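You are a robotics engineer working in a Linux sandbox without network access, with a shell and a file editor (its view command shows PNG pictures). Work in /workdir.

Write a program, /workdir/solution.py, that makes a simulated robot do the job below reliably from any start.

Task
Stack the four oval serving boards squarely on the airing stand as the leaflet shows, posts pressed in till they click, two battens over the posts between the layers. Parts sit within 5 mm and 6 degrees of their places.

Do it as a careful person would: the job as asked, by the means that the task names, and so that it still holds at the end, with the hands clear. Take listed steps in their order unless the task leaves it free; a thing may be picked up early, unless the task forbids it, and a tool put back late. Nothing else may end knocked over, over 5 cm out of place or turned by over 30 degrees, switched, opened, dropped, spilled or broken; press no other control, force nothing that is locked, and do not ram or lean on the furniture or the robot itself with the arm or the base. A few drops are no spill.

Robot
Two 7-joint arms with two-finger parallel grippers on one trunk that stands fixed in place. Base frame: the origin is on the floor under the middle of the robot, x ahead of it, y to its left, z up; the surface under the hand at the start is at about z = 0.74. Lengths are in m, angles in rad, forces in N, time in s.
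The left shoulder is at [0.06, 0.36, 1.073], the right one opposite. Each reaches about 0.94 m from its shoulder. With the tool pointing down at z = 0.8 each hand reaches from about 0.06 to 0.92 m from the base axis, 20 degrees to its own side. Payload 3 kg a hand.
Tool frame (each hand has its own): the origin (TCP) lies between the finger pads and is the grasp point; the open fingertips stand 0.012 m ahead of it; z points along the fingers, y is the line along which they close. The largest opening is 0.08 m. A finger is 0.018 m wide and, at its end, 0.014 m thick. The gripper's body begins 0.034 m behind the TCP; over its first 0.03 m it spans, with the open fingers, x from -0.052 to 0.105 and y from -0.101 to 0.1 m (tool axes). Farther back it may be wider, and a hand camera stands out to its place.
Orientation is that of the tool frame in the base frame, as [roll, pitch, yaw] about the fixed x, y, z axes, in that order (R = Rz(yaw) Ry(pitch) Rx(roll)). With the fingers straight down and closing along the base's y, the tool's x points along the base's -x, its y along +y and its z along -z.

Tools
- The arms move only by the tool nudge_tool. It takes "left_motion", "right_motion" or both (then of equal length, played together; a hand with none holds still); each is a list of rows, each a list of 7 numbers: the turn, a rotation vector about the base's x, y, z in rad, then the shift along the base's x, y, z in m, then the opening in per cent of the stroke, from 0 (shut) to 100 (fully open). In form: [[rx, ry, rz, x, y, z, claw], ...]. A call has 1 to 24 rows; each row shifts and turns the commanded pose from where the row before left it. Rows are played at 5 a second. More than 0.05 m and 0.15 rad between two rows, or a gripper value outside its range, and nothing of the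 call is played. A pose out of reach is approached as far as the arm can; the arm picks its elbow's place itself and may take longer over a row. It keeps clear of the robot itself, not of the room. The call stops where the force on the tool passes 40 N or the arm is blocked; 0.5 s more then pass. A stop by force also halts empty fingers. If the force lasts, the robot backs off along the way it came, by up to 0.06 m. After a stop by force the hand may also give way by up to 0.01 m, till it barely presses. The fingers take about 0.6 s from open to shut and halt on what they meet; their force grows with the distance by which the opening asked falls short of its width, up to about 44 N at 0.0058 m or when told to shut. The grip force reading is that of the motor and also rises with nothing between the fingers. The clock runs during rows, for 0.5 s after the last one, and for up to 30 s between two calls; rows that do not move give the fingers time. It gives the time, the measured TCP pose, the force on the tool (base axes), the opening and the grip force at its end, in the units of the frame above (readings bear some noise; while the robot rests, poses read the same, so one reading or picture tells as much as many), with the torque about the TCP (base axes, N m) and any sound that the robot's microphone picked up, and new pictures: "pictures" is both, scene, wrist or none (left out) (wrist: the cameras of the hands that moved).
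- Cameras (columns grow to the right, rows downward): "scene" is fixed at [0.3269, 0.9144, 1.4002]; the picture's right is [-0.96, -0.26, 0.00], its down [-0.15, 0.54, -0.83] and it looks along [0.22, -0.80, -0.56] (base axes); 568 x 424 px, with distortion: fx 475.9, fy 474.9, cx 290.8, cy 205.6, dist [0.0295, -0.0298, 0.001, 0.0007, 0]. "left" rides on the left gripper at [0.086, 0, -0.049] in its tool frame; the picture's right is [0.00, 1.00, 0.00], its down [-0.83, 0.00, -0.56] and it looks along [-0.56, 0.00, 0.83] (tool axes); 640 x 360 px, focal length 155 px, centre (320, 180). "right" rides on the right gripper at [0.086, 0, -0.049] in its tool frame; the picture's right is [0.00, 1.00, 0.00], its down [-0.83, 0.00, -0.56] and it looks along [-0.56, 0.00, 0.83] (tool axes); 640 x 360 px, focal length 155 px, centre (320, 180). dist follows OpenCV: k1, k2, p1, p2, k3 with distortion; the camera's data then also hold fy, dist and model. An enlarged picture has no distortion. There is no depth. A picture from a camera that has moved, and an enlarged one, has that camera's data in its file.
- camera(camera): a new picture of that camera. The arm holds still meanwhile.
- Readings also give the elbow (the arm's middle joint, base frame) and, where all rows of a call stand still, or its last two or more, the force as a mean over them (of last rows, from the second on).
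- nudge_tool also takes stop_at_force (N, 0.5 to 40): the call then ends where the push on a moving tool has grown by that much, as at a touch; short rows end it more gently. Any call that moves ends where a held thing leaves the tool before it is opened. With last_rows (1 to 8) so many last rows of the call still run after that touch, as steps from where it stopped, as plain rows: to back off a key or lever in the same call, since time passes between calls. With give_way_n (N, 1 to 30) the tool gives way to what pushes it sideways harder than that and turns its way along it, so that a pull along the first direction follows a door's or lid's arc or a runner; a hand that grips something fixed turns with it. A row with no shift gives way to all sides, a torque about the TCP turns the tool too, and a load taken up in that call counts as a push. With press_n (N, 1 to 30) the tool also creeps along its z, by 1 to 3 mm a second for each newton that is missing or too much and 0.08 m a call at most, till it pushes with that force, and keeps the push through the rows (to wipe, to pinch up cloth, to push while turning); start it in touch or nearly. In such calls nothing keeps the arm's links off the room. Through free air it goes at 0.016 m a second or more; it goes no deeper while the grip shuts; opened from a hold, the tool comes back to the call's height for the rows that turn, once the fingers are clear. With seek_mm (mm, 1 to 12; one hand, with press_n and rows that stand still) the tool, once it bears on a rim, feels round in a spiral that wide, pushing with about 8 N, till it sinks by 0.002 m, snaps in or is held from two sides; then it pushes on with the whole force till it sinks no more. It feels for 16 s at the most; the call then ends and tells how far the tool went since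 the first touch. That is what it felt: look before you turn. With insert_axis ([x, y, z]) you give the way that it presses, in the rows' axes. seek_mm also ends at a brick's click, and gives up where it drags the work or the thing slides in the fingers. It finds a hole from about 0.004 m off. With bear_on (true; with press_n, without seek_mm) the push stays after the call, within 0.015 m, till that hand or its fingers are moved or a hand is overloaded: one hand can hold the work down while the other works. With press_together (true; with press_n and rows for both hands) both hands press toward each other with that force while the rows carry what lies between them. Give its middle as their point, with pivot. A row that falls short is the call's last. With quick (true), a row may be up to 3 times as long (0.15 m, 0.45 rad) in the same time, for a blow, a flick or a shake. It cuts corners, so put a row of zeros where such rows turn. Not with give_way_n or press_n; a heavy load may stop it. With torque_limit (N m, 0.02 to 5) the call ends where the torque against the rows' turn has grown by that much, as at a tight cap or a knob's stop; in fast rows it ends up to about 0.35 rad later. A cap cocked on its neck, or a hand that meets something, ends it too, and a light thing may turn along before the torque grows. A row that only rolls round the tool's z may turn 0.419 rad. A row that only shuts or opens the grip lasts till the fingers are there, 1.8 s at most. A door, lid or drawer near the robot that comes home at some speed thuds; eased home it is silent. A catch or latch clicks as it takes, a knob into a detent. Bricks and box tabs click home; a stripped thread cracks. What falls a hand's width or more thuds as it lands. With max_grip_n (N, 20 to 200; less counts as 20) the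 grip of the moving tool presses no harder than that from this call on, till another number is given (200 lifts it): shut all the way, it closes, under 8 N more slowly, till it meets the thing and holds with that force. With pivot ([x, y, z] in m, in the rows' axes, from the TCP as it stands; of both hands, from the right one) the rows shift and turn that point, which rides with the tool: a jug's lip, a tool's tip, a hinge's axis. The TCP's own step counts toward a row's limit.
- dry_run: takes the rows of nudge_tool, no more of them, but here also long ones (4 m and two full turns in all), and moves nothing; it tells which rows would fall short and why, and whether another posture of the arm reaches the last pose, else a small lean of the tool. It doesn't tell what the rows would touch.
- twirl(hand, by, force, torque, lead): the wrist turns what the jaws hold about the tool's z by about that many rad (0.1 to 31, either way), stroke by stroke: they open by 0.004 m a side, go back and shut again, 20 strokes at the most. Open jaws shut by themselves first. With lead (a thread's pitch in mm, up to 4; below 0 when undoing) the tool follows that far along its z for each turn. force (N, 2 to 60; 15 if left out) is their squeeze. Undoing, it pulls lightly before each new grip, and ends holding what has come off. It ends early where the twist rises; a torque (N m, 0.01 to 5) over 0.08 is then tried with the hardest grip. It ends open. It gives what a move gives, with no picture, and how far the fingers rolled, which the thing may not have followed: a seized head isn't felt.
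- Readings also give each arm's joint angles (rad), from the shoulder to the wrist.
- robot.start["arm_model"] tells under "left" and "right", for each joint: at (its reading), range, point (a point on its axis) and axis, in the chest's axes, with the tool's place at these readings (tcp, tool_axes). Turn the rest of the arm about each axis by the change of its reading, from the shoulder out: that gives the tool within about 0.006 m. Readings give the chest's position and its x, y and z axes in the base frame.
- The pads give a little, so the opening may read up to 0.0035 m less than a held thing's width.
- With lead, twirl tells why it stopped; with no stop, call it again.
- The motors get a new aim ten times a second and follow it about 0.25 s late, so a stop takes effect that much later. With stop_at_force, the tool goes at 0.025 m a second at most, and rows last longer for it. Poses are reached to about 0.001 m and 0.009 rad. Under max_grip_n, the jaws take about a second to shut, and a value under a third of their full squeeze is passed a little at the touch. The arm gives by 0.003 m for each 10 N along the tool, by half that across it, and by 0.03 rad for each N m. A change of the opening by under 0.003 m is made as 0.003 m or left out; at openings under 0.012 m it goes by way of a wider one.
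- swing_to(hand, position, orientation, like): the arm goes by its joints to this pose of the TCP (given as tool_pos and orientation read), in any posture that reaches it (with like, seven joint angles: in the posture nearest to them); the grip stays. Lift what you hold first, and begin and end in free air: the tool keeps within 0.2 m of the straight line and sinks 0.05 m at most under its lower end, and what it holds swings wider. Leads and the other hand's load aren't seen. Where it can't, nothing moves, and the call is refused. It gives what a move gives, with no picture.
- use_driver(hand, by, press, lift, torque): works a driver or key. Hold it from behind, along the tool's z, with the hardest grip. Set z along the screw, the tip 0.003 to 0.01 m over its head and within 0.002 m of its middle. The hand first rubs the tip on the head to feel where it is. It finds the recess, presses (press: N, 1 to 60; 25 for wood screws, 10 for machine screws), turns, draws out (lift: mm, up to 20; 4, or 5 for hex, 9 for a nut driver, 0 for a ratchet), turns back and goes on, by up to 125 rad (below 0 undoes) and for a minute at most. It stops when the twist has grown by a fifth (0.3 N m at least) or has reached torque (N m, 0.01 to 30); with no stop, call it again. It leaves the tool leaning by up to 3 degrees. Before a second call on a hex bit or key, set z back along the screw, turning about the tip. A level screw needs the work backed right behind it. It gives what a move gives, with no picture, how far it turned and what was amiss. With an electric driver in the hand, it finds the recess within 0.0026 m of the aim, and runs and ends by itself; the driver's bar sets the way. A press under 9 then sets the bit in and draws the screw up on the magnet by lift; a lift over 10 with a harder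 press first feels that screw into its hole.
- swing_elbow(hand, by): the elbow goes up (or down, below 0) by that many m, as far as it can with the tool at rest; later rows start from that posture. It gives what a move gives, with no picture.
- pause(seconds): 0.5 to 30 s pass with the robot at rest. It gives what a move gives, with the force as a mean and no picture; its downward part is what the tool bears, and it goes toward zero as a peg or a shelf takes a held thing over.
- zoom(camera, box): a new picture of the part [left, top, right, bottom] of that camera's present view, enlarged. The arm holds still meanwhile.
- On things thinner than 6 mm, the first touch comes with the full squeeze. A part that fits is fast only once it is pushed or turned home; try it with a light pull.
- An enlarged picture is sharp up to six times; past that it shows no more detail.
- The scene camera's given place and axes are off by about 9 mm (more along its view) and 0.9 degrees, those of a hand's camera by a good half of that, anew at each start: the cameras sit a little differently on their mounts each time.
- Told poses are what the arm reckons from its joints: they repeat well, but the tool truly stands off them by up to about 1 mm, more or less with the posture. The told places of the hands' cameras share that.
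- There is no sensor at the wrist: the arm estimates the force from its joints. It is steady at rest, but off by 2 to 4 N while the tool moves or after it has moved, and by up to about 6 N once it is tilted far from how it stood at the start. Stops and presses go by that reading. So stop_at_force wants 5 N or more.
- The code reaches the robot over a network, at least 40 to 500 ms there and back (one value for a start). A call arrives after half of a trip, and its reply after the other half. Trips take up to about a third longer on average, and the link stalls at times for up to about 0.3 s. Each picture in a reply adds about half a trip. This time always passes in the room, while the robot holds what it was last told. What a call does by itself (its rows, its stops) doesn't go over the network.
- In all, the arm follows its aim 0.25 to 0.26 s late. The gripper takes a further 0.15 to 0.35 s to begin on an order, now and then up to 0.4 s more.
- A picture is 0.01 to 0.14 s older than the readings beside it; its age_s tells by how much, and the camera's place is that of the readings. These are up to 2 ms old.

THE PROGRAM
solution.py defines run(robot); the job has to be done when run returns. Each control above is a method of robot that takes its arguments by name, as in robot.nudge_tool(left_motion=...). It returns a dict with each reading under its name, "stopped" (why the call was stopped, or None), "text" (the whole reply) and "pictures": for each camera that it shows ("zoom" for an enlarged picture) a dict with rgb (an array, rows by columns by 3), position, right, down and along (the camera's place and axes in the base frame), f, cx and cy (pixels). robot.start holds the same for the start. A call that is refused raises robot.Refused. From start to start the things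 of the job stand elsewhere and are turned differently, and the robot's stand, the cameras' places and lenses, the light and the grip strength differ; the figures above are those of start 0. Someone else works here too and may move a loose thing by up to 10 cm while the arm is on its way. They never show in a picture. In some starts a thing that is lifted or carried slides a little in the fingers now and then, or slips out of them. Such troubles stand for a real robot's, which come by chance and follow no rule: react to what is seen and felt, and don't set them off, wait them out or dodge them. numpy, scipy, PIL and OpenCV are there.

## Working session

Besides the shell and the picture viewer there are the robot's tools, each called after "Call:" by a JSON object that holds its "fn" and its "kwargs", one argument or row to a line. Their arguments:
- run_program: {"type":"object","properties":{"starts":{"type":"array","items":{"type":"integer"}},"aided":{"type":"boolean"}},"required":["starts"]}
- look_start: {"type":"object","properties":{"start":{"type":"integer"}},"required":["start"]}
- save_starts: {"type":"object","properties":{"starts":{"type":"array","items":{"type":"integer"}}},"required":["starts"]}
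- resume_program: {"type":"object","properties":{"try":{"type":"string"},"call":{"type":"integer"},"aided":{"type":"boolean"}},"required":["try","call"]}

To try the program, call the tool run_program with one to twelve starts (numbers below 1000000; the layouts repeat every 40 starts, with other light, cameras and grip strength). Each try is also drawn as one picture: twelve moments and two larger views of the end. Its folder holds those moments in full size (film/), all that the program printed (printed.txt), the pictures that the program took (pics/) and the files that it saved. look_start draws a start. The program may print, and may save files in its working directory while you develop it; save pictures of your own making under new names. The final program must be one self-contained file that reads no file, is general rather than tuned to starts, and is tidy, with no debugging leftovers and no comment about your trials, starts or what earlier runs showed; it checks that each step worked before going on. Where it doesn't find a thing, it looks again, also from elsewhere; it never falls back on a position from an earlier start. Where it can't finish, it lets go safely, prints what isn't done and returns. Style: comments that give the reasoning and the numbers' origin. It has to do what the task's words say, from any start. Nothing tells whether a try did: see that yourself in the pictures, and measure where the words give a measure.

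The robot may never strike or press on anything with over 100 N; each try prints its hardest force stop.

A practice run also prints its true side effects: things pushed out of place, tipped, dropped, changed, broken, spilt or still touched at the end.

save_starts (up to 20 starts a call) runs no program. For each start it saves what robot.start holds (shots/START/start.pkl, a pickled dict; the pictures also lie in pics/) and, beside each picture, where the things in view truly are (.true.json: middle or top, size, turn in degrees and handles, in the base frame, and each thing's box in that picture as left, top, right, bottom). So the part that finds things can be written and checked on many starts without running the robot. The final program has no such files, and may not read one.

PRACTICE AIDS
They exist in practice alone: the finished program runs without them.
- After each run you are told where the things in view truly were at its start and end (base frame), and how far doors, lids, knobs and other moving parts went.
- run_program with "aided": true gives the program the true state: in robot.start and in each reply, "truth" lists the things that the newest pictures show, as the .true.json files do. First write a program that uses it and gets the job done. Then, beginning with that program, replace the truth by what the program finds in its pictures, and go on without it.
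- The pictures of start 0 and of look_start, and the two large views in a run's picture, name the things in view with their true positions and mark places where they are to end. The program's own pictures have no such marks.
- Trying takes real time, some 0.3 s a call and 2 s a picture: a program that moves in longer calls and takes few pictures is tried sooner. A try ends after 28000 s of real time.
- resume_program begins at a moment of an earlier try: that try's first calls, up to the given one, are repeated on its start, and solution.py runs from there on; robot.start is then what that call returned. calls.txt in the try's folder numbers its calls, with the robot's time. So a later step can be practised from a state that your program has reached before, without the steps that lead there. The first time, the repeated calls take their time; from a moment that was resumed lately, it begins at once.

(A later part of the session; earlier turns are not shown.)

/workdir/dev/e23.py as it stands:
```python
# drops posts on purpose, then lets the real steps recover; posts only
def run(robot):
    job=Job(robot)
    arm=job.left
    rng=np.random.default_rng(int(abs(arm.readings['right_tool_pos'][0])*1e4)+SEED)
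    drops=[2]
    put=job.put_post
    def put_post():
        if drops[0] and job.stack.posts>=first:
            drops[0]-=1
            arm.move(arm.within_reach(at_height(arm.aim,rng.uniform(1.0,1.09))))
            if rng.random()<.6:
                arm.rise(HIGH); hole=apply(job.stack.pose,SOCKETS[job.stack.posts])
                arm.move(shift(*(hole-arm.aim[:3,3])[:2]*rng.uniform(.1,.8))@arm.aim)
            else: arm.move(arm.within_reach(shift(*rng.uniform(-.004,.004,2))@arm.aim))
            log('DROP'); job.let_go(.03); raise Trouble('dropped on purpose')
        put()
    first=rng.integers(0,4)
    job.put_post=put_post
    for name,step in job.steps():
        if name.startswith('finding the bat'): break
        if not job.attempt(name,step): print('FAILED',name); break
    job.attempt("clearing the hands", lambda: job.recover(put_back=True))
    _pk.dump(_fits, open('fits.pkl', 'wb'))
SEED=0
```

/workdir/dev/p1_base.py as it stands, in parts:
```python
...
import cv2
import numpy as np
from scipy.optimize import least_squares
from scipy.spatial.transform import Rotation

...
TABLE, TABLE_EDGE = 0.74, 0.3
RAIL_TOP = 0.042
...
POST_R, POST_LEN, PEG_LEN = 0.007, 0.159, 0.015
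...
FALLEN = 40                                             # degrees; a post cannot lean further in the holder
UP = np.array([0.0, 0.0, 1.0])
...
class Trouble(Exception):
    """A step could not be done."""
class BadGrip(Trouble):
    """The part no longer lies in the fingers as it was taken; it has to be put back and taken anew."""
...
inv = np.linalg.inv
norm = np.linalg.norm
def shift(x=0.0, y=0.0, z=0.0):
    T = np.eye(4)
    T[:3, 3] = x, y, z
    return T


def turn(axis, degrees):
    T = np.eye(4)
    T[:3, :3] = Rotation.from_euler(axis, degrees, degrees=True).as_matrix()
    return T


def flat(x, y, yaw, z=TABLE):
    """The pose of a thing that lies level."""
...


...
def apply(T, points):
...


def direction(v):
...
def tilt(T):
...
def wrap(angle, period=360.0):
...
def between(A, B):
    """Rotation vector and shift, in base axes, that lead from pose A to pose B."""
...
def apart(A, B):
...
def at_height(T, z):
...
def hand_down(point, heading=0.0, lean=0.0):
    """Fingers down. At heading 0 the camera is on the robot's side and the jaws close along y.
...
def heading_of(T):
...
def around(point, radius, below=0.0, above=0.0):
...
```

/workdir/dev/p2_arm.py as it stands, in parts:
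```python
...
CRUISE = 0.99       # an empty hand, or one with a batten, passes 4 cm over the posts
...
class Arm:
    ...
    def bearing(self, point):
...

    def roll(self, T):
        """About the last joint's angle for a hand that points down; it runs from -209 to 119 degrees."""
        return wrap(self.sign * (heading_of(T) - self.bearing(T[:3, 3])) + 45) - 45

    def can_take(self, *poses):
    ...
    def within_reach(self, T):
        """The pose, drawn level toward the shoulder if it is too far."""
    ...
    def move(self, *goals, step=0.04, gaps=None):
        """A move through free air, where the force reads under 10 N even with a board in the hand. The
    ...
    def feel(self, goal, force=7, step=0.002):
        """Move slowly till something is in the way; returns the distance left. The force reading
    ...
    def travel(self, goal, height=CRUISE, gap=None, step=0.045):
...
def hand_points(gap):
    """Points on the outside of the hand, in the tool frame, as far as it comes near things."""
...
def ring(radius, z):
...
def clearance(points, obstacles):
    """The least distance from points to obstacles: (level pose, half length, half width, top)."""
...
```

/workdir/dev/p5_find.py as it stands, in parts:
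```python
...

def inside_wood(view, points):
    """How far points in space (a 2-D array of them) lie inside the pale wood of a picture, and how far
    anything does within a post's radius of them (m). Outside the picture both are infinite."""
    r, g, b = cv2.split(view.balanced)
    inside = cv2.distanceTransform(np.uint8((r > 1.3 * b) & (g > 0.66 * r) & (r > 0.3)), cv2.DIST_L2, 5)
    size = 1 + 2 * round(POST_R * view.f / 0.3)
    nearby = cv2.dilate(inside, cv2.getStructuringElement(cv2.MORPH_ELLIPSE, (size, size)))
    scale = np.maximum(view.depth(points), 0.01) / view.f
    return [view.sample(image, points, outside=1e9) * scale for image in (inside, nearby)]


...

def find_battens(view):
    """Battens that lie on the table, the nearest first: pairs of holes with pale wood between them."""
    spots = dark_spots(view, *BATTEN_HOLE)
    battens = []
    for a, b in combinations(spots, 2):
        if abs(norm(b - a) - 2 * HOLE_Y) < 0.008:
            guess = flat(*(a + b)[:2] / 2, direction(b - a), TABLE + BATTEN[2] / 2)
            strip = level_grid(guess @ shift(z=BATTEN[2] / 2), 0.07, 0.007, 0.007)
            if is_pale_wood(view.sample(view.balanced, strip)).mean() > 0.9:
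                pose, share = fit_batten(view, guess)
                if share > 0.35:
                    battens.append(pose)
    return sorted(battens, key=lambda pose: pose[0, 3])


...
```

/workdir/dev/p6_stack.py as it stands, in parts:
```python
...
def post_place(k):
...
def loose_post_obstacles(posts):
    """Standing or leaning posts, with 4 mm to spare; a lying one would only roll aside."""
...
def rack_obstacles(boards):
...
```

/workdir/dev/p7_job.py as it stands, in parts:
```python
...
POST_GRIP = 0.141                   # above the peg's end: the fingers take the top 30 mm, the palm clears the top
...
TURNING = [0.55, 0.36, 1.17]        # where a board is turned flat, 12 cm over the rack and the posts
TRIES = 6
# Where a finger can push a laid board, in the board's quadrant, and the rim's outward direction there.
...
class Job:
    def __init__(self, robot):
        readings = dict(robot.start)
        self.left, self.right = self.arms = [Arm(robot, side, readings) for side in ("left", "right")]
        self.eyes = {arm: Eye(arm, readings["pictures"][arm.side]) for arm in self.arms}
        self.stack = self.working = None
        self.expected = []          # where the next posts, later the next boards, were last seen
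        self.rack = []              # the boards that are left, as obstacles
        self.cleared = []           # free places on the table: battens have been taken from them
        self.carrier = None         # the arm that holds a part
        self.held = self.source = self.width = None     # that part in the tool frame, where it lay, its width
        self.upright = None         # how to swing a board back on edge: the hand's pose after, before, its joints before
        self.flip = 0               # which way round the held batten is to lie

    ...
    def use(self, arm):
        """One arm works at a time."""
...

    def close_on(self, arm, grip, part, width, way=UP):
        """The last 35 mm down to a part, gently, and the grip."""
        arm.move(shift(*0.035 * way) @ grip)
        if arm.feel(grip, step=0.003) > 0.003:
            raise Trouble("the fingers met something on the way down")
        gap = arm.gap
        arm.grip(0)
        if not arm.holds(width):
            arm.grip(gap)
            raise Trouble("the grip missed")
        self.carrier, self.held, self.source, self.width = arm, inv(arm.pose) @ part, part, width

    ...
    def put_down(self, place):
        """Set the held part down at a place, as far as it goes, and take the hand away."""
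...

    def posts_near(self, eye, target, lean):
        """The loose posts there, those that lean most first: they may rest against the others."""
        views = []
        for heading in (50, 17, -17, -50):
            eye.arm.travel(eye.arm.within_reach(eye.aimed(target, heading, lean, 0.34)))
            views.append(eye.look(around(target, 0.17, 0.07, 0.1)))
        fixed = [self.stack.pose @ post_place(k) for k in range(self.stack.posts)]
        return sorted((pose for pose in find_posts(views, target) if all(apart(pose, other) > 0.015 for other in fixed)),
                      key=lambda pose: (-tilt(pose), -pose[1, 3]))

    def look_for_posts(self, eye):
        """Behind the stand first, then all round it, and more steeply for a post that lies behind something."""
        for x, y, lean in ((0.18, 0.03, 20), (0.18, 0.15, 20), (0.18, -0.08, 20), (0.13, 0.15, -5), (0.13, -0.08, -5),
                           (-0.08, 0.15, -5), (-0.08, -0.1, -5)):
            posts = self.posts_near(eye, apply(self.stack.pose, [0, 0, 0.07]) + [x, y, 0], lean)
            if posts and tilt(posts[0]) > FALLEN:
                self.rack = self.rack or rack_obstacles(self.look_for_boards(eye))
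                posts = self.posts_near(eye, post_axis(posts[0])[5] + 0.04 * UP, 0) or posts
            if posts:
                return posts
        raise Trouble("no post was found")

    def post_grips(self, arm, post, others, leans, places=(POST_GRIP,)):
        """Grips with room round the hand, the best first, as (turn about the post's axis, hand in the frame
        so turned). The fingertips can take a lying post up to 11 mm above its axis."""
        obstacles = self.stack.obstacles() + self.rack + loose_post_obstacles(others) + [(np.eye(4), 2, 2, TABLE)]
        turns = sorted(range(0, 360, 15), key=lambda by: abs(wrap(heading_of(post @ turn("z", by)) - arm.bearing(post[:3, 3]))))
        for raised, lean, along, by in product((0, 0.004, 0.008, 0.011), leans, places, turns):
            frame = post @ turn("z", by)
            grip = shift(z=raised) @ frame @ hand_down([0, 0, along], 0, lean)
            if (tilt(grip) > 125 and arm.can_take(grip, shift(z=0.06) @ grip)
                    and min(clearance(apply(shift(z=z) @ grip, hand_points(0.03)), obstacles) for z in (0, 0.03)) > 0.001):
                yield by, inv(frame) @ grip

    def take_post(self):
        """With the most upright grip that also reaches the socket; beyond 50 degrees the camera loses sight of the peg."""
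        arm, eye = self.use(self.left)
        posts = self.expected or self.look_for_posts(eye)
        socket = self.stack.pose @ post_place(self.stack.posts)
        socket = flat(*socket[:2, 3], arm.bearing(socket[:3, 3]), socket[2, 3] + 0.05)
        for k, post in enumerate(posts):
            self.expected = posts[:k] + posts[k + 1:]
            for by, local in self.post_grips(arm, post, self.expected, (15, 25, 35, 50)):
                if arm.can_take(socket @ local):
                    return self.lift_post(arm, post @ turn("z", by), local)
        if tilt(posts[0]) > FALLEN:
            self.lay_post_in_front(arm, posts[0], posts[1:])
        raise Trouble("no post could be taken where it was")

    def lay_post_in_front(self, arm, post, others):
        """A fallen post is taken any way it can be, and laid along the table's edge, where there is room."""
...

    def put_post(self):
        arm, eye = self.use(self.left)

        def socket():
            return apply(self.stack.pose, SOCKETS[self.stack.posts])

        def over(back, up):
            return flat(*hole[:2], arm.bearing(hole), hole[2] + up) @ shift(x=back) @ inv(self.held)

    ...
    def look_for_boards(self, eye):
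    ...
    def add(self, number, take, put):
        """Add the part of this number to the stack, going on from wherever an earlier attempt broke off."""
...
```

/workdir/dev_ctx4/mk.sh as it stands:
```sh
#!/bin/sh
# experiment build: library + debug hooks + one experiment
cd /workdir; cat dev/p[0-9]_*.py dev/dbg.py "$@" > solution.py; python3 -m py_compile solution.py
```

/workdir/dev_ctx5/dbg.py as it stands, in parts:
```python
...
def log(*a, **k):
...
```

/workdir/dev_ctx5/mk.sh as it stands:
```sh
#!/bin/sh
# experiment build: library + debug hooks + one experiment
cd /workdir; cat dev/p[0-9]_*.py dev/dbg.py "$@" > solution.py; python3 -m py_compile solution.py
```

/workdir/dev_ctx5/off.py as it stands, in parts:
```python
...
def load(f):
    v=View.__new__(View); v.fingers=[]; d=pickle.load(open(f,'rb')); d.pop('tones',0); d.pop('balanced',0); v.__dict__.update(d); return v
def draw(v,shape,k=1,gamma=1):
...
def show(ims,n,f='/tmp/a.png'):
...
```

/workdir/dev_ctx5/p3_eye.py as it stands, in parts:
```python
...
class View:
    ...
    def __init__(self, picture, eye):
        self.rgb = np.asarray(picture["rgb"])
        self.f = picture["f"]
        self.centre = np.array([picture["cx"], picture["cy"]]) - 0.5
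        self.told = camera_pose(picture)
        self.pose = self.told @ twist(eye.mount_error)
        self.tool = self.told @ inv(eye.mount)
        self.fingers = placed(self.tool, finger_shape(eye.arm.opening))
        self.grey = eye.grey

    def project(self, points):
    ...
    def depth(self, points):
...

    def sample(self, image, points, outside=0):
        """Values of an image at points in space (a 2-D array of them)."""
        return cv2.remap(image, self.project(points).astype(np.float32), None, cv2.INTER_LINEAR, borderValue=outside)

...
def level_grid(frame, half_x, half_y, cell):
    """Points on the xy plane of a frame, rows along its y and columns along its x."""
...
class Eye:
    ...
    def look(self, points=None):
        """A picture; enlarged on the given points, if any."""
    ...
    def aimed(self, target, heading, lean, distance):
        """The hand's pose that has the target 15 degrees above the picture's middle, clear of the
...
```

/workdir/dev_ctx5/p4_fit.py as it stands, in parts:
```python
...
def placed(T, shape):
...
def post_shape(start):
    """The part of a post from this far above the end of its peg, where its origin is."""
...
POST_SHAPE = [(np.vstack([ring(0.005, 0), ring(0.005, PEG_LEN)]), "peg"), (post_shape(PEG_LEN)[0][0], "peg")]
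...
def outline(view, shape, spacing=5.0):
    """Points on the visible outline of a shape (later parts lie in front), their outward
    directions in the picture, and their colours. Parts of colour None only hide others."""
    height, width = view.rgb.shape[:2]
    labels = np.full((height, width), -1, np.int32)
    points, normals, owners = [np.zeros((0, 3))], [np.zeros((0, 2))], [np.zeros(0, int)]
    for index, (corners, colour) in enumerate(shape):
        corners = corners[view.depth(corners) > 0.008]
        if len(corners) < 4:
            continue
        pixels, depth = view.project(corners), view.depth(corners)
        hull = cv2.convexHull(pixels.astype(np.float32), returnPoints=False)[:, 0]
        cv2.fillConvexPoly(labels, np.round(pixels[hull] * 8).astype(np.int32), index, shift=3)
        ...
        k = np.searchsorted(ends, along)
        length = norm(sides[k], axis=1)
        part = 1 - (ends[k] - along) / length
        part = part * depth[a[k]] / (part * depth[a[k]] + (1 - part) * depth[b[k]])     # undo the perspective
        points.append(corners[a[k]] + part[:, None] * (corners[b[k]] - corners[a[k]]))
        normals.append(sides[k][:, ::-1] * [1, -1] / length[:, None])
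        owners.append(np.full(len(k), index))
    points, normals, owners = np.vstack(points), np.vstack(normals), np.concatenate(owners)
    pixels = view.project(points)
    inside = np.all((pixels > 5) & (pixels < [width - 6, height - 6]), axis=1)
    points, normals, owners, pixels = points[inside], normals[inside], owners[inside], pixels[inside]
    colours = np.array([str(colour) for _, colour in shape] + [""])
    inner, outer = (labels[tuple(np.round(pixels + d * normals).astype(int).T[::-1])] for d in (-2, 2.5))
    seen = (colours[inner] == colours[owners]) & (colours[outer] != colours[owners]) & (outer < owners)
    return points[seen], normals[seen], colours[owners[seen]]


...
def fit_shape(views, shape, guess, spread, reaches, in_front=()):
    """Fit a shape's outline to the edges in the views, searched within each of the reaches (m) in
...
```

View /tmp/a.png

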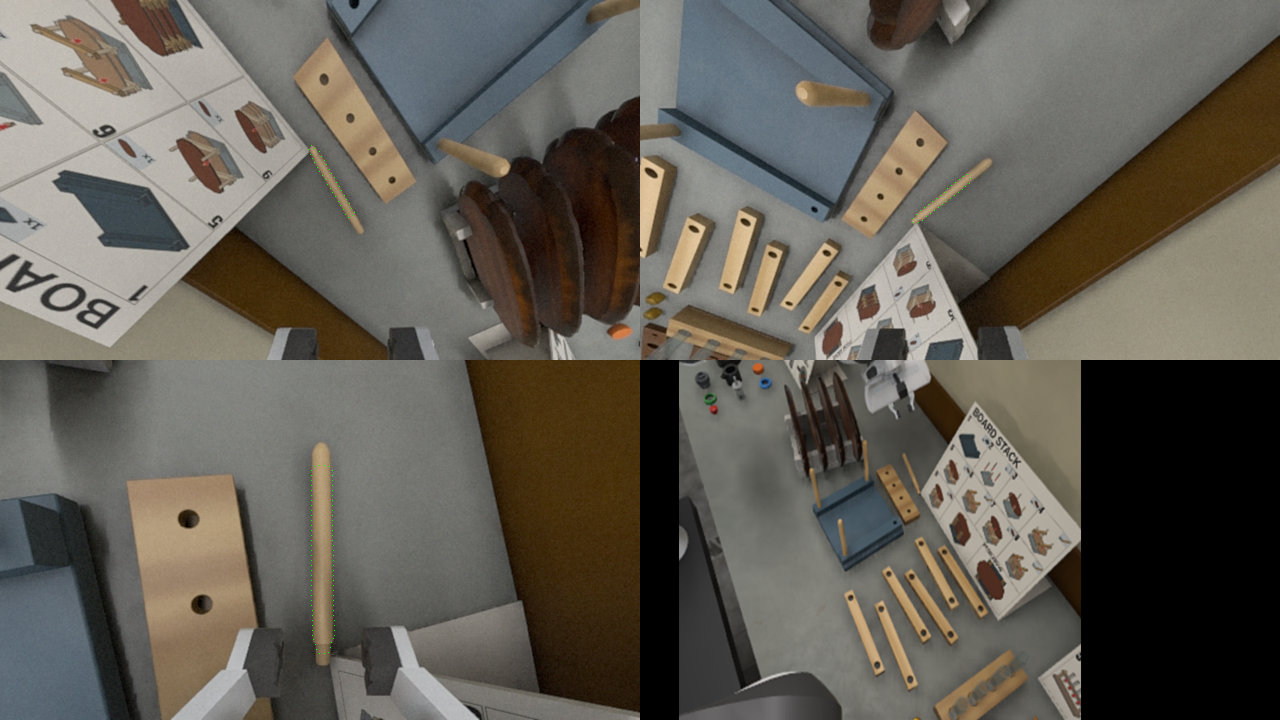

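```bash
cd /workdir; python3 - <<'E'
p='dev/p5_find.py'; s=open(p).read()
old=s[s.index("def inside_wood(view, points):"):s.index("def find_battens(view):")]
new='''def wood_mask(view):
    """Pale wood, also on a post's shaded side."""
    r, g, b = cv2.split(view.balanced)
    return np.uint8((r > 1.3 * b) & (g > 0.66 * r) & (r > 0.3))


def find_posts(views, middle, fixed):
    """Posts near a place, besides the fixed ones, whether they stand, lean or lie. A point of a post's axis
    is well inside pale wood in every view; in two at least that wood is thin and belongs to no other post."""
    grid = level_grid(flat(*middle[:2], 0), 0.26, 0.26, 0.004)
    grid = np.vstack([grid + z * UP for z in np.arange(POST_R, 0.19, 0.004)])
    inside, thin = True, []
    for view in views:
        to_edge = cv2.distanceTransform(wood_mask(view), cv2.DIST_L2, 5)
        size = 1 + 2 * round(POST_R * view.f / 0.3)
        thickness = cv2.dilate(to_edge, cv2.getStructuringElement(cv2.MORPH_ELLIPSE, (size, size)))
        scale = np.maximum(view.depth(grid), 0.01) / view.f
        inside &= view.sample(to_edge, grid, outside=1e9) * scale > 0.004
        thin.append(view.sample(thickness, grid, outside=1e9) * scale < 0.009)
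    points, thin = grid[inside], np.array(thin)[:, inside]
    posts = list(fixed)
    for _ in range(12):
        for pose, (k, view) in product(posts, enumerate(views)):
            hull = cv2.convexHull(view.project(apply(pose, post_shape(0)[0][0])).astype(np.float32))
            covered = cv2.fillConvexPoly(np.zeros(view.rgb.shape[:2], np.uint8), np.int32(hull), 1)
            thin[k] &= covered[tuple(np.clip(view.project(points)[:, ::-1], 0, np.array(covered.shape) - 1).astype(int).T)] == 0
        points, thin = points[thin.sum(0) >= 2], thin[:, thin.sum(0) >= 2]
        if len(points) < 12:
            break
        near = longest_row(points)
        pose = post_through(views, points[near])
        points, thin = points[~near], thin[:, ~near]
        if pose is not None:
            posts.append(pose)
    return posts[len(fixed):]


def longest_row(points):
    """Which of the points lie along the line, a post long at most, that they cover most of."""
    pairs = points[np.random.default_rng(0).integers(len(points), size=(1500, 2))]
    best, most = np.ones(len(points), bool), 0
    for a, b in pairs[np.abs(norm(pairs[:, 1] - pairs[:, 0], axis=1) - 0.09) < 0.06]:
        along = (points - (a + b) / 2) @ (b - a) / norm(b - a)
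        aside = norm(np.cross(points - a, b - a), axis=1) / norm(b - a)
        covered = len(np.unique(np.round(along[(aside < 0.003) & (np.abs(along) < POST_LEN / 2)] / 0.005)))
        if covered > most:
            best, most = (aside < 0.006) & (np.abs(along) < 0.12), covered
    return best


def post_through(views, points):
    """The post along a row of points, or None. The width of the wood along the row tells where it ends
    and which end is the peg; a post that stands has its peg down, maybe hidden in the holder."""
    middle = points.mean(0)
    axis = np.linalg.svd(points - middle, full_matrices=False)[2][0]
    heights = np.arange(-0.016, POST_LEN + 0.016, 0.002)
    profile = np.interp(heights, [0, PEG_LEN, PEG_LEN + 0.001, POST_LEN - 0.01, POST_LEN], [0.01, 0.01, 0.014, 0.014, 0.007], 0, 0)
    options = []
    for way in (way for way in (axis, -axis) if way[2] > -0.5):
        line, widths = middle + np.arange(-0.2, 0.2, 0.002)[:, None] * way, []
        for view in views:
            across = np.cross(way, middle - view.pose[:3, 3])
            strip = line[:, None] + np.linspace(-0.011, 0.011, 45)[:, None] * across / norm(across)
            widths.append(0.022 * view.sample(np.float32(wood_mask(view)), strip, outside=1).mean(1))
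        misses = np.abs(sliding_window_view(np.minimum(np.min(widths, 0), 0.014), len(profile)) - profile)
        misses = misses[:, heights > (0.03 if way[2] > 0.5 else -1)].mean(1)
        options.append((misses.min(), line[misses.argmin()] - heights[0] * way, way))
    miss, foot, way = min(options, key=lambda option: option[0])
    guess = shift(*foot) @ turn("z", direction(way)) @ turn("y", 90 - direction([norm(way[:2]), way[2]]))
    pose, share = fit_post(views, guess, [0.006, 0.006, 0.004, 0.05, 0.05, 0])
    axis = post_axis(pose)
    if miss > 0.002 or share < 0.44 or not TABLE - 0.004 < axis[:, 2].min() < TABLE + RAIL_TOP + 0.015:
        return None
    return flat(*axis[-1, :2], 0, axis[0, 2]) if tilt(pose) < 1.5 else pose     # the fit is good to a degree


def post_axis(post):
    return apply(post, np.outer(np.linspace(0, POST_LEN, 11), UP))


def fit_post(views, guess, spread):
    """Of a post that stands, only the upper part shows against the table."""
    shape = placed(shift(z=-0.1), POST_SHAPE if tilt(guess) > FALLEN else post_shape(0.04))
    pose, share = fit_shape(views, shape, guess @ shift(z=0.1), spread, [0.006, 0.004, 0.002, 0.0015])
    return pose @ shift(z=-0.1), share


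'''
s=s.replace(old,new); open(p,'w').write(s)
p='dev/p1_base.py'; s=open(p).read()
s=s.replace("import numpy as np\n","import numpy as np\nfrom numpy.lib.stride_tricks import sliding_window_view\n"); open(p,'w').write(s)
E
cat > dev/t12.py <<'E'
exec(open('/workdir/dev/off.py').read())
run=sys.argv[1]; only=sys.argv[2:]
for d in sorted(glob.glob(f'runs/{run}_*')):
    st=d[14:]
    for k,s in enumerate(pickle.load(open(d+'/scenes.pkl','rb'))):
        if only and f'{st}.{k}' not in only: continue
        V=[view(f'{int(run)}.{st}',n) for n in s['views']]
        t0=time.time(); P=find_posts(V,s.get('target',s['stand'][:3,3]+[.17,0,0]),[s['stand']@post_place(j) for j in range(s['placed'])]); t0=time.time()-t0
        C=np.array([t['centre'] for t in s['posts']]); out=[]; hit=set()
        for p in P:
            c=apply(p,[0,0,POST_LEN/2]); j=norm(C-c,axis=1).argmin(); e=norm(C[j]-c)*1000
            if e<12: hit.add(j)
            out.append('%s%.1f/%.0f(%d)'%('' if e<12 else 'GHOST',e,tilt(p),s['posts'][j]['tilt']))
        miss=[list(C[j]) for j in range(len(C)) if min([norm(C[j]-C[i]) for i in hit]+[1])>.005 and abs(C[j][2]-.847)>.002]
        print(st,k,'%.1fs'%t0,*out,*(['MISS',np.array(miss).tolist()] if miss else []))
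        if only: show([draw(v,sum([placed(p,POST_SHAPE) for p in P],[])) for v in V],2)
E
cat > dev/t13.py <<'E'
# rerun find_posts on all posts_near view sets of a run
exec(open('/workdir/dev/off.py').read())
import re
run=sys.argv[1]; only=sys.argv[2:]
for d in sorted(glob.glob(f'runs/{run}_*')):
    st=d[14:]; cur=[]; placed_n=0; stand=None; last=None
    for l in open(d+'/log.txt'):
        m=re.match(r'STEP post (\d)',l)
        if m: placed_n=int(m.group(1))-1
        if 'FIT' in l and ('find_stand' in l or 'refit' in l) and float(re.search(r'share (\S+)',l).group(1))>.6:
            m=re.search(r'at \[([^]]*)\] (\S+)',l); stand=flat(*map(float,m.group(1).split()[:2]),float(m.group(2))); stand=stand @ turn("z", 180 * (abs(wrap(direction(stand[:, 1]) - 40)) > 90))
        m=re.match(r' +LOOK (\d+) left posts_near',l)
        if m: cur.append(int(m.group(1)))
        if len(cur)==4:
            if not only or f'{st}.{cur[0]}' in only:
                V=[view(f'{int(run)}.{st}',n) for n in cur]
                ray=lambda v: (lambda w: v.pose[:3,3]+w*(.81-v.pose[2,3])/w[2])(v.pose[:3,:3]@np.r_[(np.array([320,180])-v.centre)/v.f,1])
                P=find_posts(V,np.mean([ray(v) for v in V],0),[stand@post_place(j) for j in range(placed_n)])
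                o=' '.join('(%.3f %.3f %.3f %.0f %.0f)'%(*apply(p,[0,0,POST_LEN/2]),tilt(p),direction(p[:,2])) if tilt(p)>3 else 'U' for p in P)
                if o!=last: print(st,cur[0],placed_n,o)
                last=o
                if only: show([draw(v,sum([placed(p,POST_SHAPE) for p in P],[])) for v in V],2)
            cur=[]
E
python3 dev/t12.py 023 | grep -E "GHOST|MISS|\((9|10|15|90)\)"; python3 dev/t13.py 024
```

```text
17 0 0.6s 1.9/0(0) 2.1/0(0) 2.7/0(0) MISS [[0.803, 0.322, 0.826]]
17 1 0.6s 1.2/9(9) 2.0/0(0) MISS [[0.803, 0.325, 0.826]]
17 2 0.6s 2.0/10(10) 2.7/0(0) MISS [[0.803, 0.326, 0.827]]
17 3 0.5s 1.8/0(0) 1.7/15(15) MISS [[0.806, 0.32, 0.827]]
21 2 0.6s 2.5/90(90) 2.7/0(0) 2.5/0(0) MISS [[0.753, 0.124, 0.827], [0.755, 0.124, 0.827], [0.754, 0.124, 0.827]]
21 3 0.7s 2.4/90(90) 2.6/0(1) 2.5/0(0) 2.4/0(0)
21 4 0.6s 2.5/90(90) 2.3/0(0) 2.1/0(0) 2.7/0(0)
23 1 0.7s 1.7/0(0) 0.9/0(0) MISS [[0.743, 0.205, 0.827], [0.742, 0.205, 0.827]]
23 3 0.7s 2.5/0(0) 1.1/0(0) 2.7/89(90)
28 0 0.7s 1.1/0(0) 1.8/0(0) 2.0/0(0) MISS [[0.856, 0.363, 0.826]]
28 1 0.7s 1.0/10(10) 1.7/0(0) 2.8/0(0)
28 2 0.6s 1.3/10(10) 1.7/0(0) 2.4/0(1)
28 3 0.7s 1.2/10(10) 2.3/0(1) 2.7/0(0)
39 1 0.7s 0.8/0(0) 1.1/0(0) 1.5/0(0) MISS [[0.743, 0.178, 0.826]]
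17 9 0 U U U U
17 28 3 (0.753 0.054 0.750 89 -7)
17 34 3 (0.754 0.054 0.751 89 -7)
17 39 3 
17 84 3 (0.915 0.059 0.815 32 141)
17 89 3 
17 101 3 (0.898 0.047 0.841 47 141)
21 9 0 U U U U
21 26 3 (0.745 0.032 0.747 90 -36)
21 32 3 (0.743 0.032 0.749 90 -36) (0.619 -0.203 0.818 51 88)
21 37 3 
26 9 0 U U U U
26 14 0 (0.817 0.062 0.751 93 -86) U U U
26 20 0 (0.817 0.060 0.750 100 -85) (0.914 0.068 0.810 36 -171)
26 25 0 (0.817 0.063 0.750 92 -86) U U U
26 29 0 (0.816 0.058 0.754 102 -84)
26 34 0 (0.818 0.062 0.748 92 -86) U U U
26 38 0 (0.817 0.060 0.749 99 -85)
26 43 0 (0.817 0.063 0.750 92 -86) U U U
26 47 0 (0.814 0.059 0.762 105 -83)
26 52 0 (0.819 0.061 0.746 93 -86) U U U
26 56 0 (0.814 0.058 0.761 107 -83)
27 9 0 U U U U
27 14 0 U U U (0.882 0.255 0.760 101 8)
27 20 0 (0.878 0.255 0.761 101 9) (0.828 0.095 0.832 4 117)
27 25 0 U U U (0.884 0.255 0.760 102 8)
27 29 0 (0.880 0.255 0.760 102 9) (0.829 0.093 0.833 6 121)
27 34 0 U U U (0.878 0.255 0.761 101 8)
27 38 0 (0.881 0.255 0.759 101 9)
27 43 0 U U U (0.884 0.256 0.759 101 9)
27 47 0 (0.880 0.255 0.761 101 9) (0.829 0.094 0.848 13 120)
27 52 0 U U U (0.884 0.256 0.760 102 8)
29 9 0 U U U U
29 26 3 (0.777 0.095 0.832 17 61)
29 31 3 (0.851 0.195 0.748 91 78)
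29 37 3 (0.851 0.193 0.747 87 80)
29 42 3 (0.851 0.194 0.748 90 79)
29 46 3 (0.851 0.194 0.747 88 79)
29 51 3 (0.850 0.194 0.748 90 79)
29 55 3 (0.851 0.194 0.747 88 79)
29 60 3 (0.851 0.194 0.748 91 78)
29 64 3 (0.849 0.192 0.753 79 82)
30 9 0 U U U U
30 14 0 (0.740 0.216 0.828 27 136) U U U
30 19 0 (0.708 0.282 0.747 90 148) U U U
30 25 0 (0.772 0.091 0.828 4 138)
30 30 0 (0.708 0.282 0.747 90 -32) U U U
30 34 0 U
30 42 1 (0.708 0.282 0.747 90 147) U U
30 46 1 
30 51 1 (0.709 0.282 0.746 90 147) U U
30 55 1 
30 60 1 (0.708 0.282 0.747 90 148) U U
31 9 0 U U U U
31 23 1 (0.581 0.232 0.768 91 180) U U
31 29 1 (0.581 0.232 0.767 90 180) U U
31 34 1 (0.581 0.232 0.767 91 180) (0.737 0.186 0.745 90 91) U
31 38 1 (0.582 0.232 0.767 90 -180) (0.781 0.160 0.830 4 179)
31 46 2 (0.581 0.232 0.767 91 -180) (0.735 0.186 0.751 97 -86)
31 50 2 (0.582 0.232 0.766 89 -180)
31 54 2 (0.581 0.232 0.767 91 180) (0.737 0.186 0.745 91 91)
31 58 2 (0.582 0.231 0.767 90 -180)
31 62 2 (0.581 0.231 0.768 90 -180) (0.735 0.184 0.752 98 -86)
31 66 2 (0.581 0.231 0.767 90 -179) (0.735 0.183 0.752 79 94)
31 71 2 (0.581 0.232 0.767 90 -180) (0.735 0.185 0.752 97 -86)
31 75 2 (0.582 0.232 0.767 89 -179)
31 79 2 (0.582 0.232 0.767 90 -180) (0.736 0.185 0.748 87 92)
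31 83 2 (0.582 0.232 0.767 90 -180)
4 9 0 U U U U
4 22 2 (0.707 0.186 0.746 90 97) U
4 28 2 (0.707 0.186 0.746 90 98) U
4 33 2 (0.707 0.186 0.746 90 97) U
4 37 2 (0.707 0.186 0.745 89 98) (0.783 0.042 0.830 3 146)
4 42 2 (0.707 0.186 0.746 90 98) U
4 46 2 (0.707 0.186 0.746 90 97) (0.783 0.043 0.831 3 147)
4 51 2 (0.707 0.186 0.747 90 97) U
4 55 2 (0.707 0.186 0.746 90 97) U
4 60 2 
4 64 2 (0.682 0.135 0.747 93 80)
```

```bash
cd /workdir; python3 - <<'E'
p='dev/p5_find.py'; s=open(p).read()
old=s[s.index("    if miss > 0.002 or share < 0.44"):s.index("    return flat(*axis[-1, :2]")]
new='''    whole = sum(view.shows(axis).all() for view in views)
    if miss > 0.002 or share < 0.44 or whole < 3 or not TABLE - 0.004 < axis[:, 2].min() < TABLE + RAIL_TOP + 0.015:
        return None
'''
s=s.replace(old,new)
old=s[s.index("            covered = cv2.fillConvexPoly"):s.index("        points, thin = points[thin.sum(0) >= 2]")]
new='''            covered = cv2.fillConvexPoly(np.zeros(view.rgb.shape[:2], np.uint8), np.int32(hull), 1)
            thin[k] &= covered[tuple(np.clip(view.project(points), 0, view.size - 1).astype(int).T[::-1])] == 0
'''
s=s.replace(old,new)
open(p,'w').write(s)
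p='dev/p3_eye.py'; s=open(p).read()
s=s.replace('''    def sample(self''','''    def shows(self, points):
        pixels = self.project(points)
        return np.all((pixels > 5) & (pixels < self.size - 6), axis=-1)

    def sample(self''')
s=s.replace('''        self.f = picture["f"]
        self.centre = np.array([picture["cx"], picture["cy"]]) - 0.5
''','''        self.f, self.size = picture["f"], np.array(self.rgb.shape[1::-1])
        self.centre = np.array([picture["cx"], picture["cy"]]) - 0.5
''')
open(p,'w').write(s)
p='dev/p4_fit.py'; s=open(p).read()
old=s[s.index("    pixels = view.project(points)\n    inside = np.all"):s.index("    colours = np.array([str(colour)")]
new='''    inside = view.shows(points)
    points, normals, owners, pixels = points[inside], normals[inside], owners[inside], view.project(points[inside])
'''
s=s.replace(old,new)
s=s.replace('''    height, width = view.rgb.shape[:2]
    labels = np.full((height, width), -1, np.int32)''','''    labels = np.full(view.rgb.shape[:2], -1, np.int32)''')
open(p,'w').write(s)
p='dev/off.py'; s=open(p).read()
s=s.replace("v.__dict__.update(d); return v","v.__dict__.update(d); v.size=np.array([640,360]); return v"); open(p,'w').write(s)

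p='dev/p2_arm.py'; s=open(p).read()
s=s.replace('''    def roll(self, T):''','''    def outside(self, T, gap):
        """Points on the outside of the hand and on the underside of the wrist, a ball of about 75 mm radius."""
        behind = T[:3, 3] - 0.21 * T[:3, 2]
        inward = np.cross(T[:3, 2], np.cross(self.shoulder - behind, T[:3, 2]))
        wrist = np.vstack([ring(0.075 * np.sin(angle), -0.075 * np.cos(angle)) for angle in (0.3, 0.8, 1.3)])
        return np.vstack([apply(T, hand_points(gap)), wrist + behind + 0.088 * inward / norm(inward)])

    def roll(self, T):''')
open(p,'w').write(s)

p='dev/p7_job.py'; s=open(p).read()
old=s[s.index("    def posts_near(self, eye"):s.index("    def put_post(self):")]
new='''    def look_for_posts(self, eye):
        """The loose posts; those that lean come first, as they may rest against the others. They are sought
        behind the stand, then all round it, and more steeply for one that lies behind something."""
        fixed = [self.stack.pose @ post_place(k) for k in range(self.stack.posts)]
        places = [(apply(self.stack.pose, [0, 0, 0.07]) + [x, y, 0], lean) for x, y, lean in (
            (0.18, 0.03, 20), (0.18, 0.15, 20), (0.18, -0.08, 20), (0.13, 0.15, 5), (0.13, -0.08, 5), (-0.08, 0.15, 5), (-0.08, -0.1, 5))]
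        for target, lean in [(pose[:3, 3], 10) for pose in self.laid_out] + places:
            views = []
            for heading in (50, 17, -17, -50) if lean == 20 else (80, 25, -25, -80):
                eye.arm.travel(eye.arm.within_reach(eye.aimed(target, heading, lean, 0.34)))
                views.append(eye.look(around(target, 0.17, 0.07, 0.1)))
            posts = sorted(find_posts(views, target, fixed), key=lambda pose: (-tilt(pose), -pose[1, 3]))
            if posts:
                return posts
            self.laid_out = []
        raise Trouble("no post was found")

    def post_grips(self, arm, post, others, leans, places=(POST_GRIP,)):
        """Grips with room round the hand, the best first, as (turn about the post's axis, hand in the frame
        so turned). The fingertips can take a lying post up to 11 mm above its axis."""
        obstacles = self.stack.obstacles() + self.rack + loose_post_obstacles(others) + [(np.eye(4), 2, 2, TABLE)]
        turns = sorted(range(0, 360, 15), key=lambda by: abs(wrap(heading_of(post @ turn("z", by)) - arm.bearing(post[:3, 3]))))
        for raised, lean, along, by in product((0, 0.004, 0.008, 0.011), leans, places, turns):
            frame = post @ turn("z", by)
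            grip = shift(z=raised) @ frame @ hand_down([0, 0, along], 0, lean)
            tried = any(apart(grip, other) < 0.04 and norm(between(grip, other)[0]) < 0.2 for other in self.blocked)
            if (tilt(grip) > 125 and not tried and arm.can_take(grip, shift(z=0.06) @ grip)
                    and min(clearance(arm.outside(shift(z=z) @ grip, 0.024), obstacles) for z in (0, 0.03)) > 0.001):
                yield by, inv(frame) @ grip

    def take_post(self):
        """With the most upright grip that also reaches the socket; beyond 50 degrees the camera loses sight of the peg."""
        arm, eye = self.use(self.left)
        posts = self.expected or self.look_for_posts(eye)
        socket = self.stack.pose @ post_place(self.stack.posts)
        socket = flat(*socket[:2, 3], arm.bearing(socket[:3, 3]), socket[2, 3] + 0.05)
        for k, post in enumerate(posts):
            self.expected = posts[:k] + posts[k + 1:]
            if tilt(post) > FALLEN and not any(apart(post, spot) < 0.2 for spot in self.laid_out):
                self.rack = self.rack or rack_obstacles(self.look_for_boards(eye))
                if self.lay_out_post(arm, post, self.expected):
                    self.expected = []
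                    return self.take_post()
                continue
            for by, local in self.post_grips(arm, post, self.expected, (15, 25, 35, 50)):
                if arm.can_take(socket @ local):
                    return self.lift_post(arm, post @ turn("z", by), local)
        raise Trouble("no post can be taken")

    def lay_out_post(self, arm, post, others):
        """A fallen post is taken any way it can be and laid along the table's edge, where there is room
        to see which end is its peg and to lean the hand for a proper grip. Tells whether that was done."""
        middle = flat(TABLE_EDGE + 0.05, self.stack.pose[1, 3], 0, TABLE + POST_R)
        for by, local in self.post_grips(arm, post, others, (90, 75, 105, 60, 120), (0.08, 0.11, 0.05, 0.14, 0.025)):
            for way in (90, -90):
                spot = middle @ turn("z", way) @ turn("y", 90) @ shift(z=-POST_LEN / 2) @ turn("z", by)
                if by % 180 == 0 and arm.can_take(spot @ local):
                    self.lift_post(arm, post @ turn("z", by), local)
                    self.put_down(spot)
                    self.laid_out = [middle]
                    return True
        return False

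    def lift_post(self, arm, post, local):
        closing = (post @ local)[:3, 1]
        way = UP - closing * closing[2]         # down between the open fingers, however the post leans
        above = shift(*0.06 * way) @ post @ local
        arm.travel(at_height(above, max(above[2, 3], CRUISE - 0.05)), gap=0.024 if tilt(post) > FALLEN else 0.03)
        self.feel_down(arm, above, post @ local)
        view = self.eyes[arm].look(post_axis(post)[:, None] + around([0, 0, 0], 0.025))
        post, share = fit_post([view], post, [0.005 if tilt(post) < FALLEN else 0, 0.005, 0, 0, 0, 0])
        if share < 0.4:
            raise Trouble("a post is no longer where it was")
        self.close_on(arm, post @ local, post, 2 * POST_R, way)
        # The jaws close further once a post has slid to its tapered top; its peg is then still in the holder.
        full = arm.opening
        arm.move(shift(*0.026 * way) @ arm.aim, step=0.01)
        if arm.opening < full - 0.0007:
            raise BadGrip("a post has slid in the fingers")

'''
s=s.replace(old,new)
old=s[s.index("    def close_on("):s.index("        gap = arm.gap\n        arm.grip(0)")]
new='''    def feel_down(self, arm, goal, grip):
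        """Gently, since not everything on the table is known; a grip that proves blocked is remembered."""
        if arm.feel(goal, step=0.003) > 0.003:
            self.blocked.append(grip)
            raise Trouble("the hand met something on the way down")

    def close_on(self, arm, grip, part, width, way=UP):
        """The last 35 mm go straight down to the part."""
        self.feel_down(arm, shift(*0.035 * way) @ grip, grip)
        self.feel_down(arm, grip, grip)
'''
s=s.replace(old,new)
s=s.replace('''        self.carrier = None         # the arm that holds a part''','''        self.laid_out = []          # where a fallen post has been laid
        self.blocked = []           # grips at which the hand met something
        self.carrier = None         # the arm that holds a part''')
s=s.replace("TRIES = 6","TRIES = 8")
open(p,'w').write(s)
E
python3 dev/t12.py 023 | grep -E "GHOST|MISS" | wc -l; python3 dev/t13.py 024 | grep -E " 0\.8[0-9]+ [3-7][0-9] "; sed -i 's/drops=\[2\]/drops=[1]/' dev/e23.py; sh dev/mk.sh dev/e23.py
```

```text
13
17 84 3 (0.915 0.059 0.815 32 141)
17 101 3 (0.898 0.047 0.841 47 141)
26 20 0 (0.817 0.060 0.750 100 -85) (0.914 0.068 0.810 36 -171)
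```

```bash
cd /workdir; python3 dev/t12.py 023 | grep -E "GHOST|MISS" | cut -c1-100; python3 dev/t13.py 024 17.84
```

```text
17 0 0.6s 1.9/0(0) 2.1/0(0) 2.7/0(0) MISS [[0.803, 0.322, 0.826]]
17 1 0.5s 1.2/9(9) 2.0/0(0) MISS [[0.803, 0.325, 0.826]]
17 2 0.5s 2.0/10(10) 2.7/0(0) MISS [[0.803, 0.326, 0.827]]
17 3 0.5s 1.8/0(0) 1.7/15(15) MISS [[0.806, 0.32, 0.827]]
21 2 0.6s 2.7/0(0) 2.5/0(0) MISS [[0.664, 0.288, 0.747], [0.753, 0.124, 0.827], [0.755, 0.124, 0.827
21 3 0.7s 2.5/0(0) 2.3/0(0) 2.6/0(1) MISS [[0.664, 0.288, 0.747]]
21 4 0.6s 2.2/0(0) 2.7/0(0) 2.0/0(0) MISS [[0.664, 0.288, 0.747]]
23 1 0.6s 1.7/0(0) 0.9/0(0) MISS [[0.743, 0.205, 0.827], [0.742, 0.205, 0.827]]
28 0 0.6s 1.1/0(0) 1.8/0(0) 2.0/0(0) MISS [[0.856, 0.363, 0.826]]
28 1 0.6s 1.0/10(10) 1.7/0(0) MISS [[0.856, 0.362, 0.826]]
28 2 0.6s 1.3/10(10) 1.7/0(0) MISS [[0.857, 0.363, 0.827]]
28 3 0.6s 1.2/10(10) 2.3/0(1) MISS [[0.857, 0.363, 0.826]]
39 1 0.7s 0.8/0(0) 1.1/0(0) 1.5/0(0) MISS [[0.743, 0.178, 0.826]]
17 84 3 (0.915 0.059 0.815 32 141)
```

View /tmp/a.png

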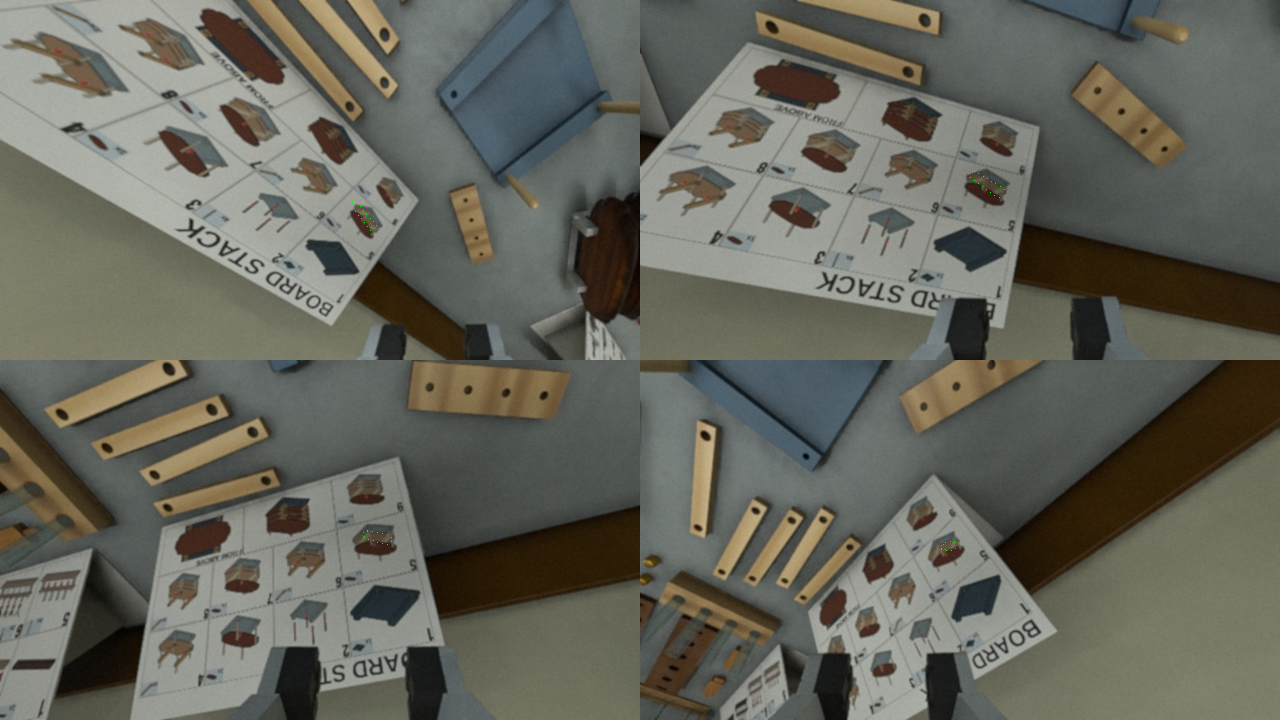

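```bash
cd /workdir; python3 - <<'E'
p='dev/p5_find.py'; s=open(p).read()
old=s[s.index("    whole = sum(view.shows"):s.index("    return flat(*axis[-1, :2]")]
new='''    rays = [axis[5] - view.pose[:3, 3] for view in views if view.shows(axis).all()]
    from_the_side = sum(norm(np.cross(ray, pose[:3, 2])) > 0.45 * norm(ray) for ray in rays)
    if miss > 0.002 or share < 0.44 or from_the_side < 2 or not TABLE - 0.004 < axis[:, 2].min() < TABLE + RAIL_TOP + 0.015:
        return None
'''
s=s.replace(old,new); open(p,'w').write(s)
E
python3 dev/t12.py 023 | grep -E "GHOST|MISS" | cut -c1-80; python3 dev/t13.py 024 | grep -E " 0\.8[0-9]+ [3-7][0-9] "; sh dev/mk.sh dev/e23.py
```

```text
17 0 0.6s 1.9/0(0) 2.1/0(0) 2.7/0(0) MISS [[0.803, 0.322, 0.826]]
17 1 0.6s 1.2/9(9) 2.0/0(0) MISS [[0.803, 0.325, 0.826]]
17 2 0.6s 2.0/10(10) 2.7/0(0) MISS [[0.803, 0.326, 0.827]]
17 3 0.5s 1.8/0(0) 1.7/15(15) MISS [[0.806, 0.32, 0.827]]
21 2 0.6s 2.5/90(90) 2.7/0(0) 2.5/0(0) MISS [[0.753, 0.124, 0.827], [0.755, 0.12
23 1 0.8s 1.7/0(0) 0.9/0(0) MISS [[0.743, 0.205, 0.827], [0.742, 0.205, 0.827]]
28 0 0.7s 1.1/0(0) 1.8/0(0) 2.0/0(0) MISS [[0.856, 0.363, 0.826]]
39 1 0.7s 0.8/0(0) 1.1/0(0) 1.5/0(0) MISS [[0.743, 0.178, 0.826]]
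```

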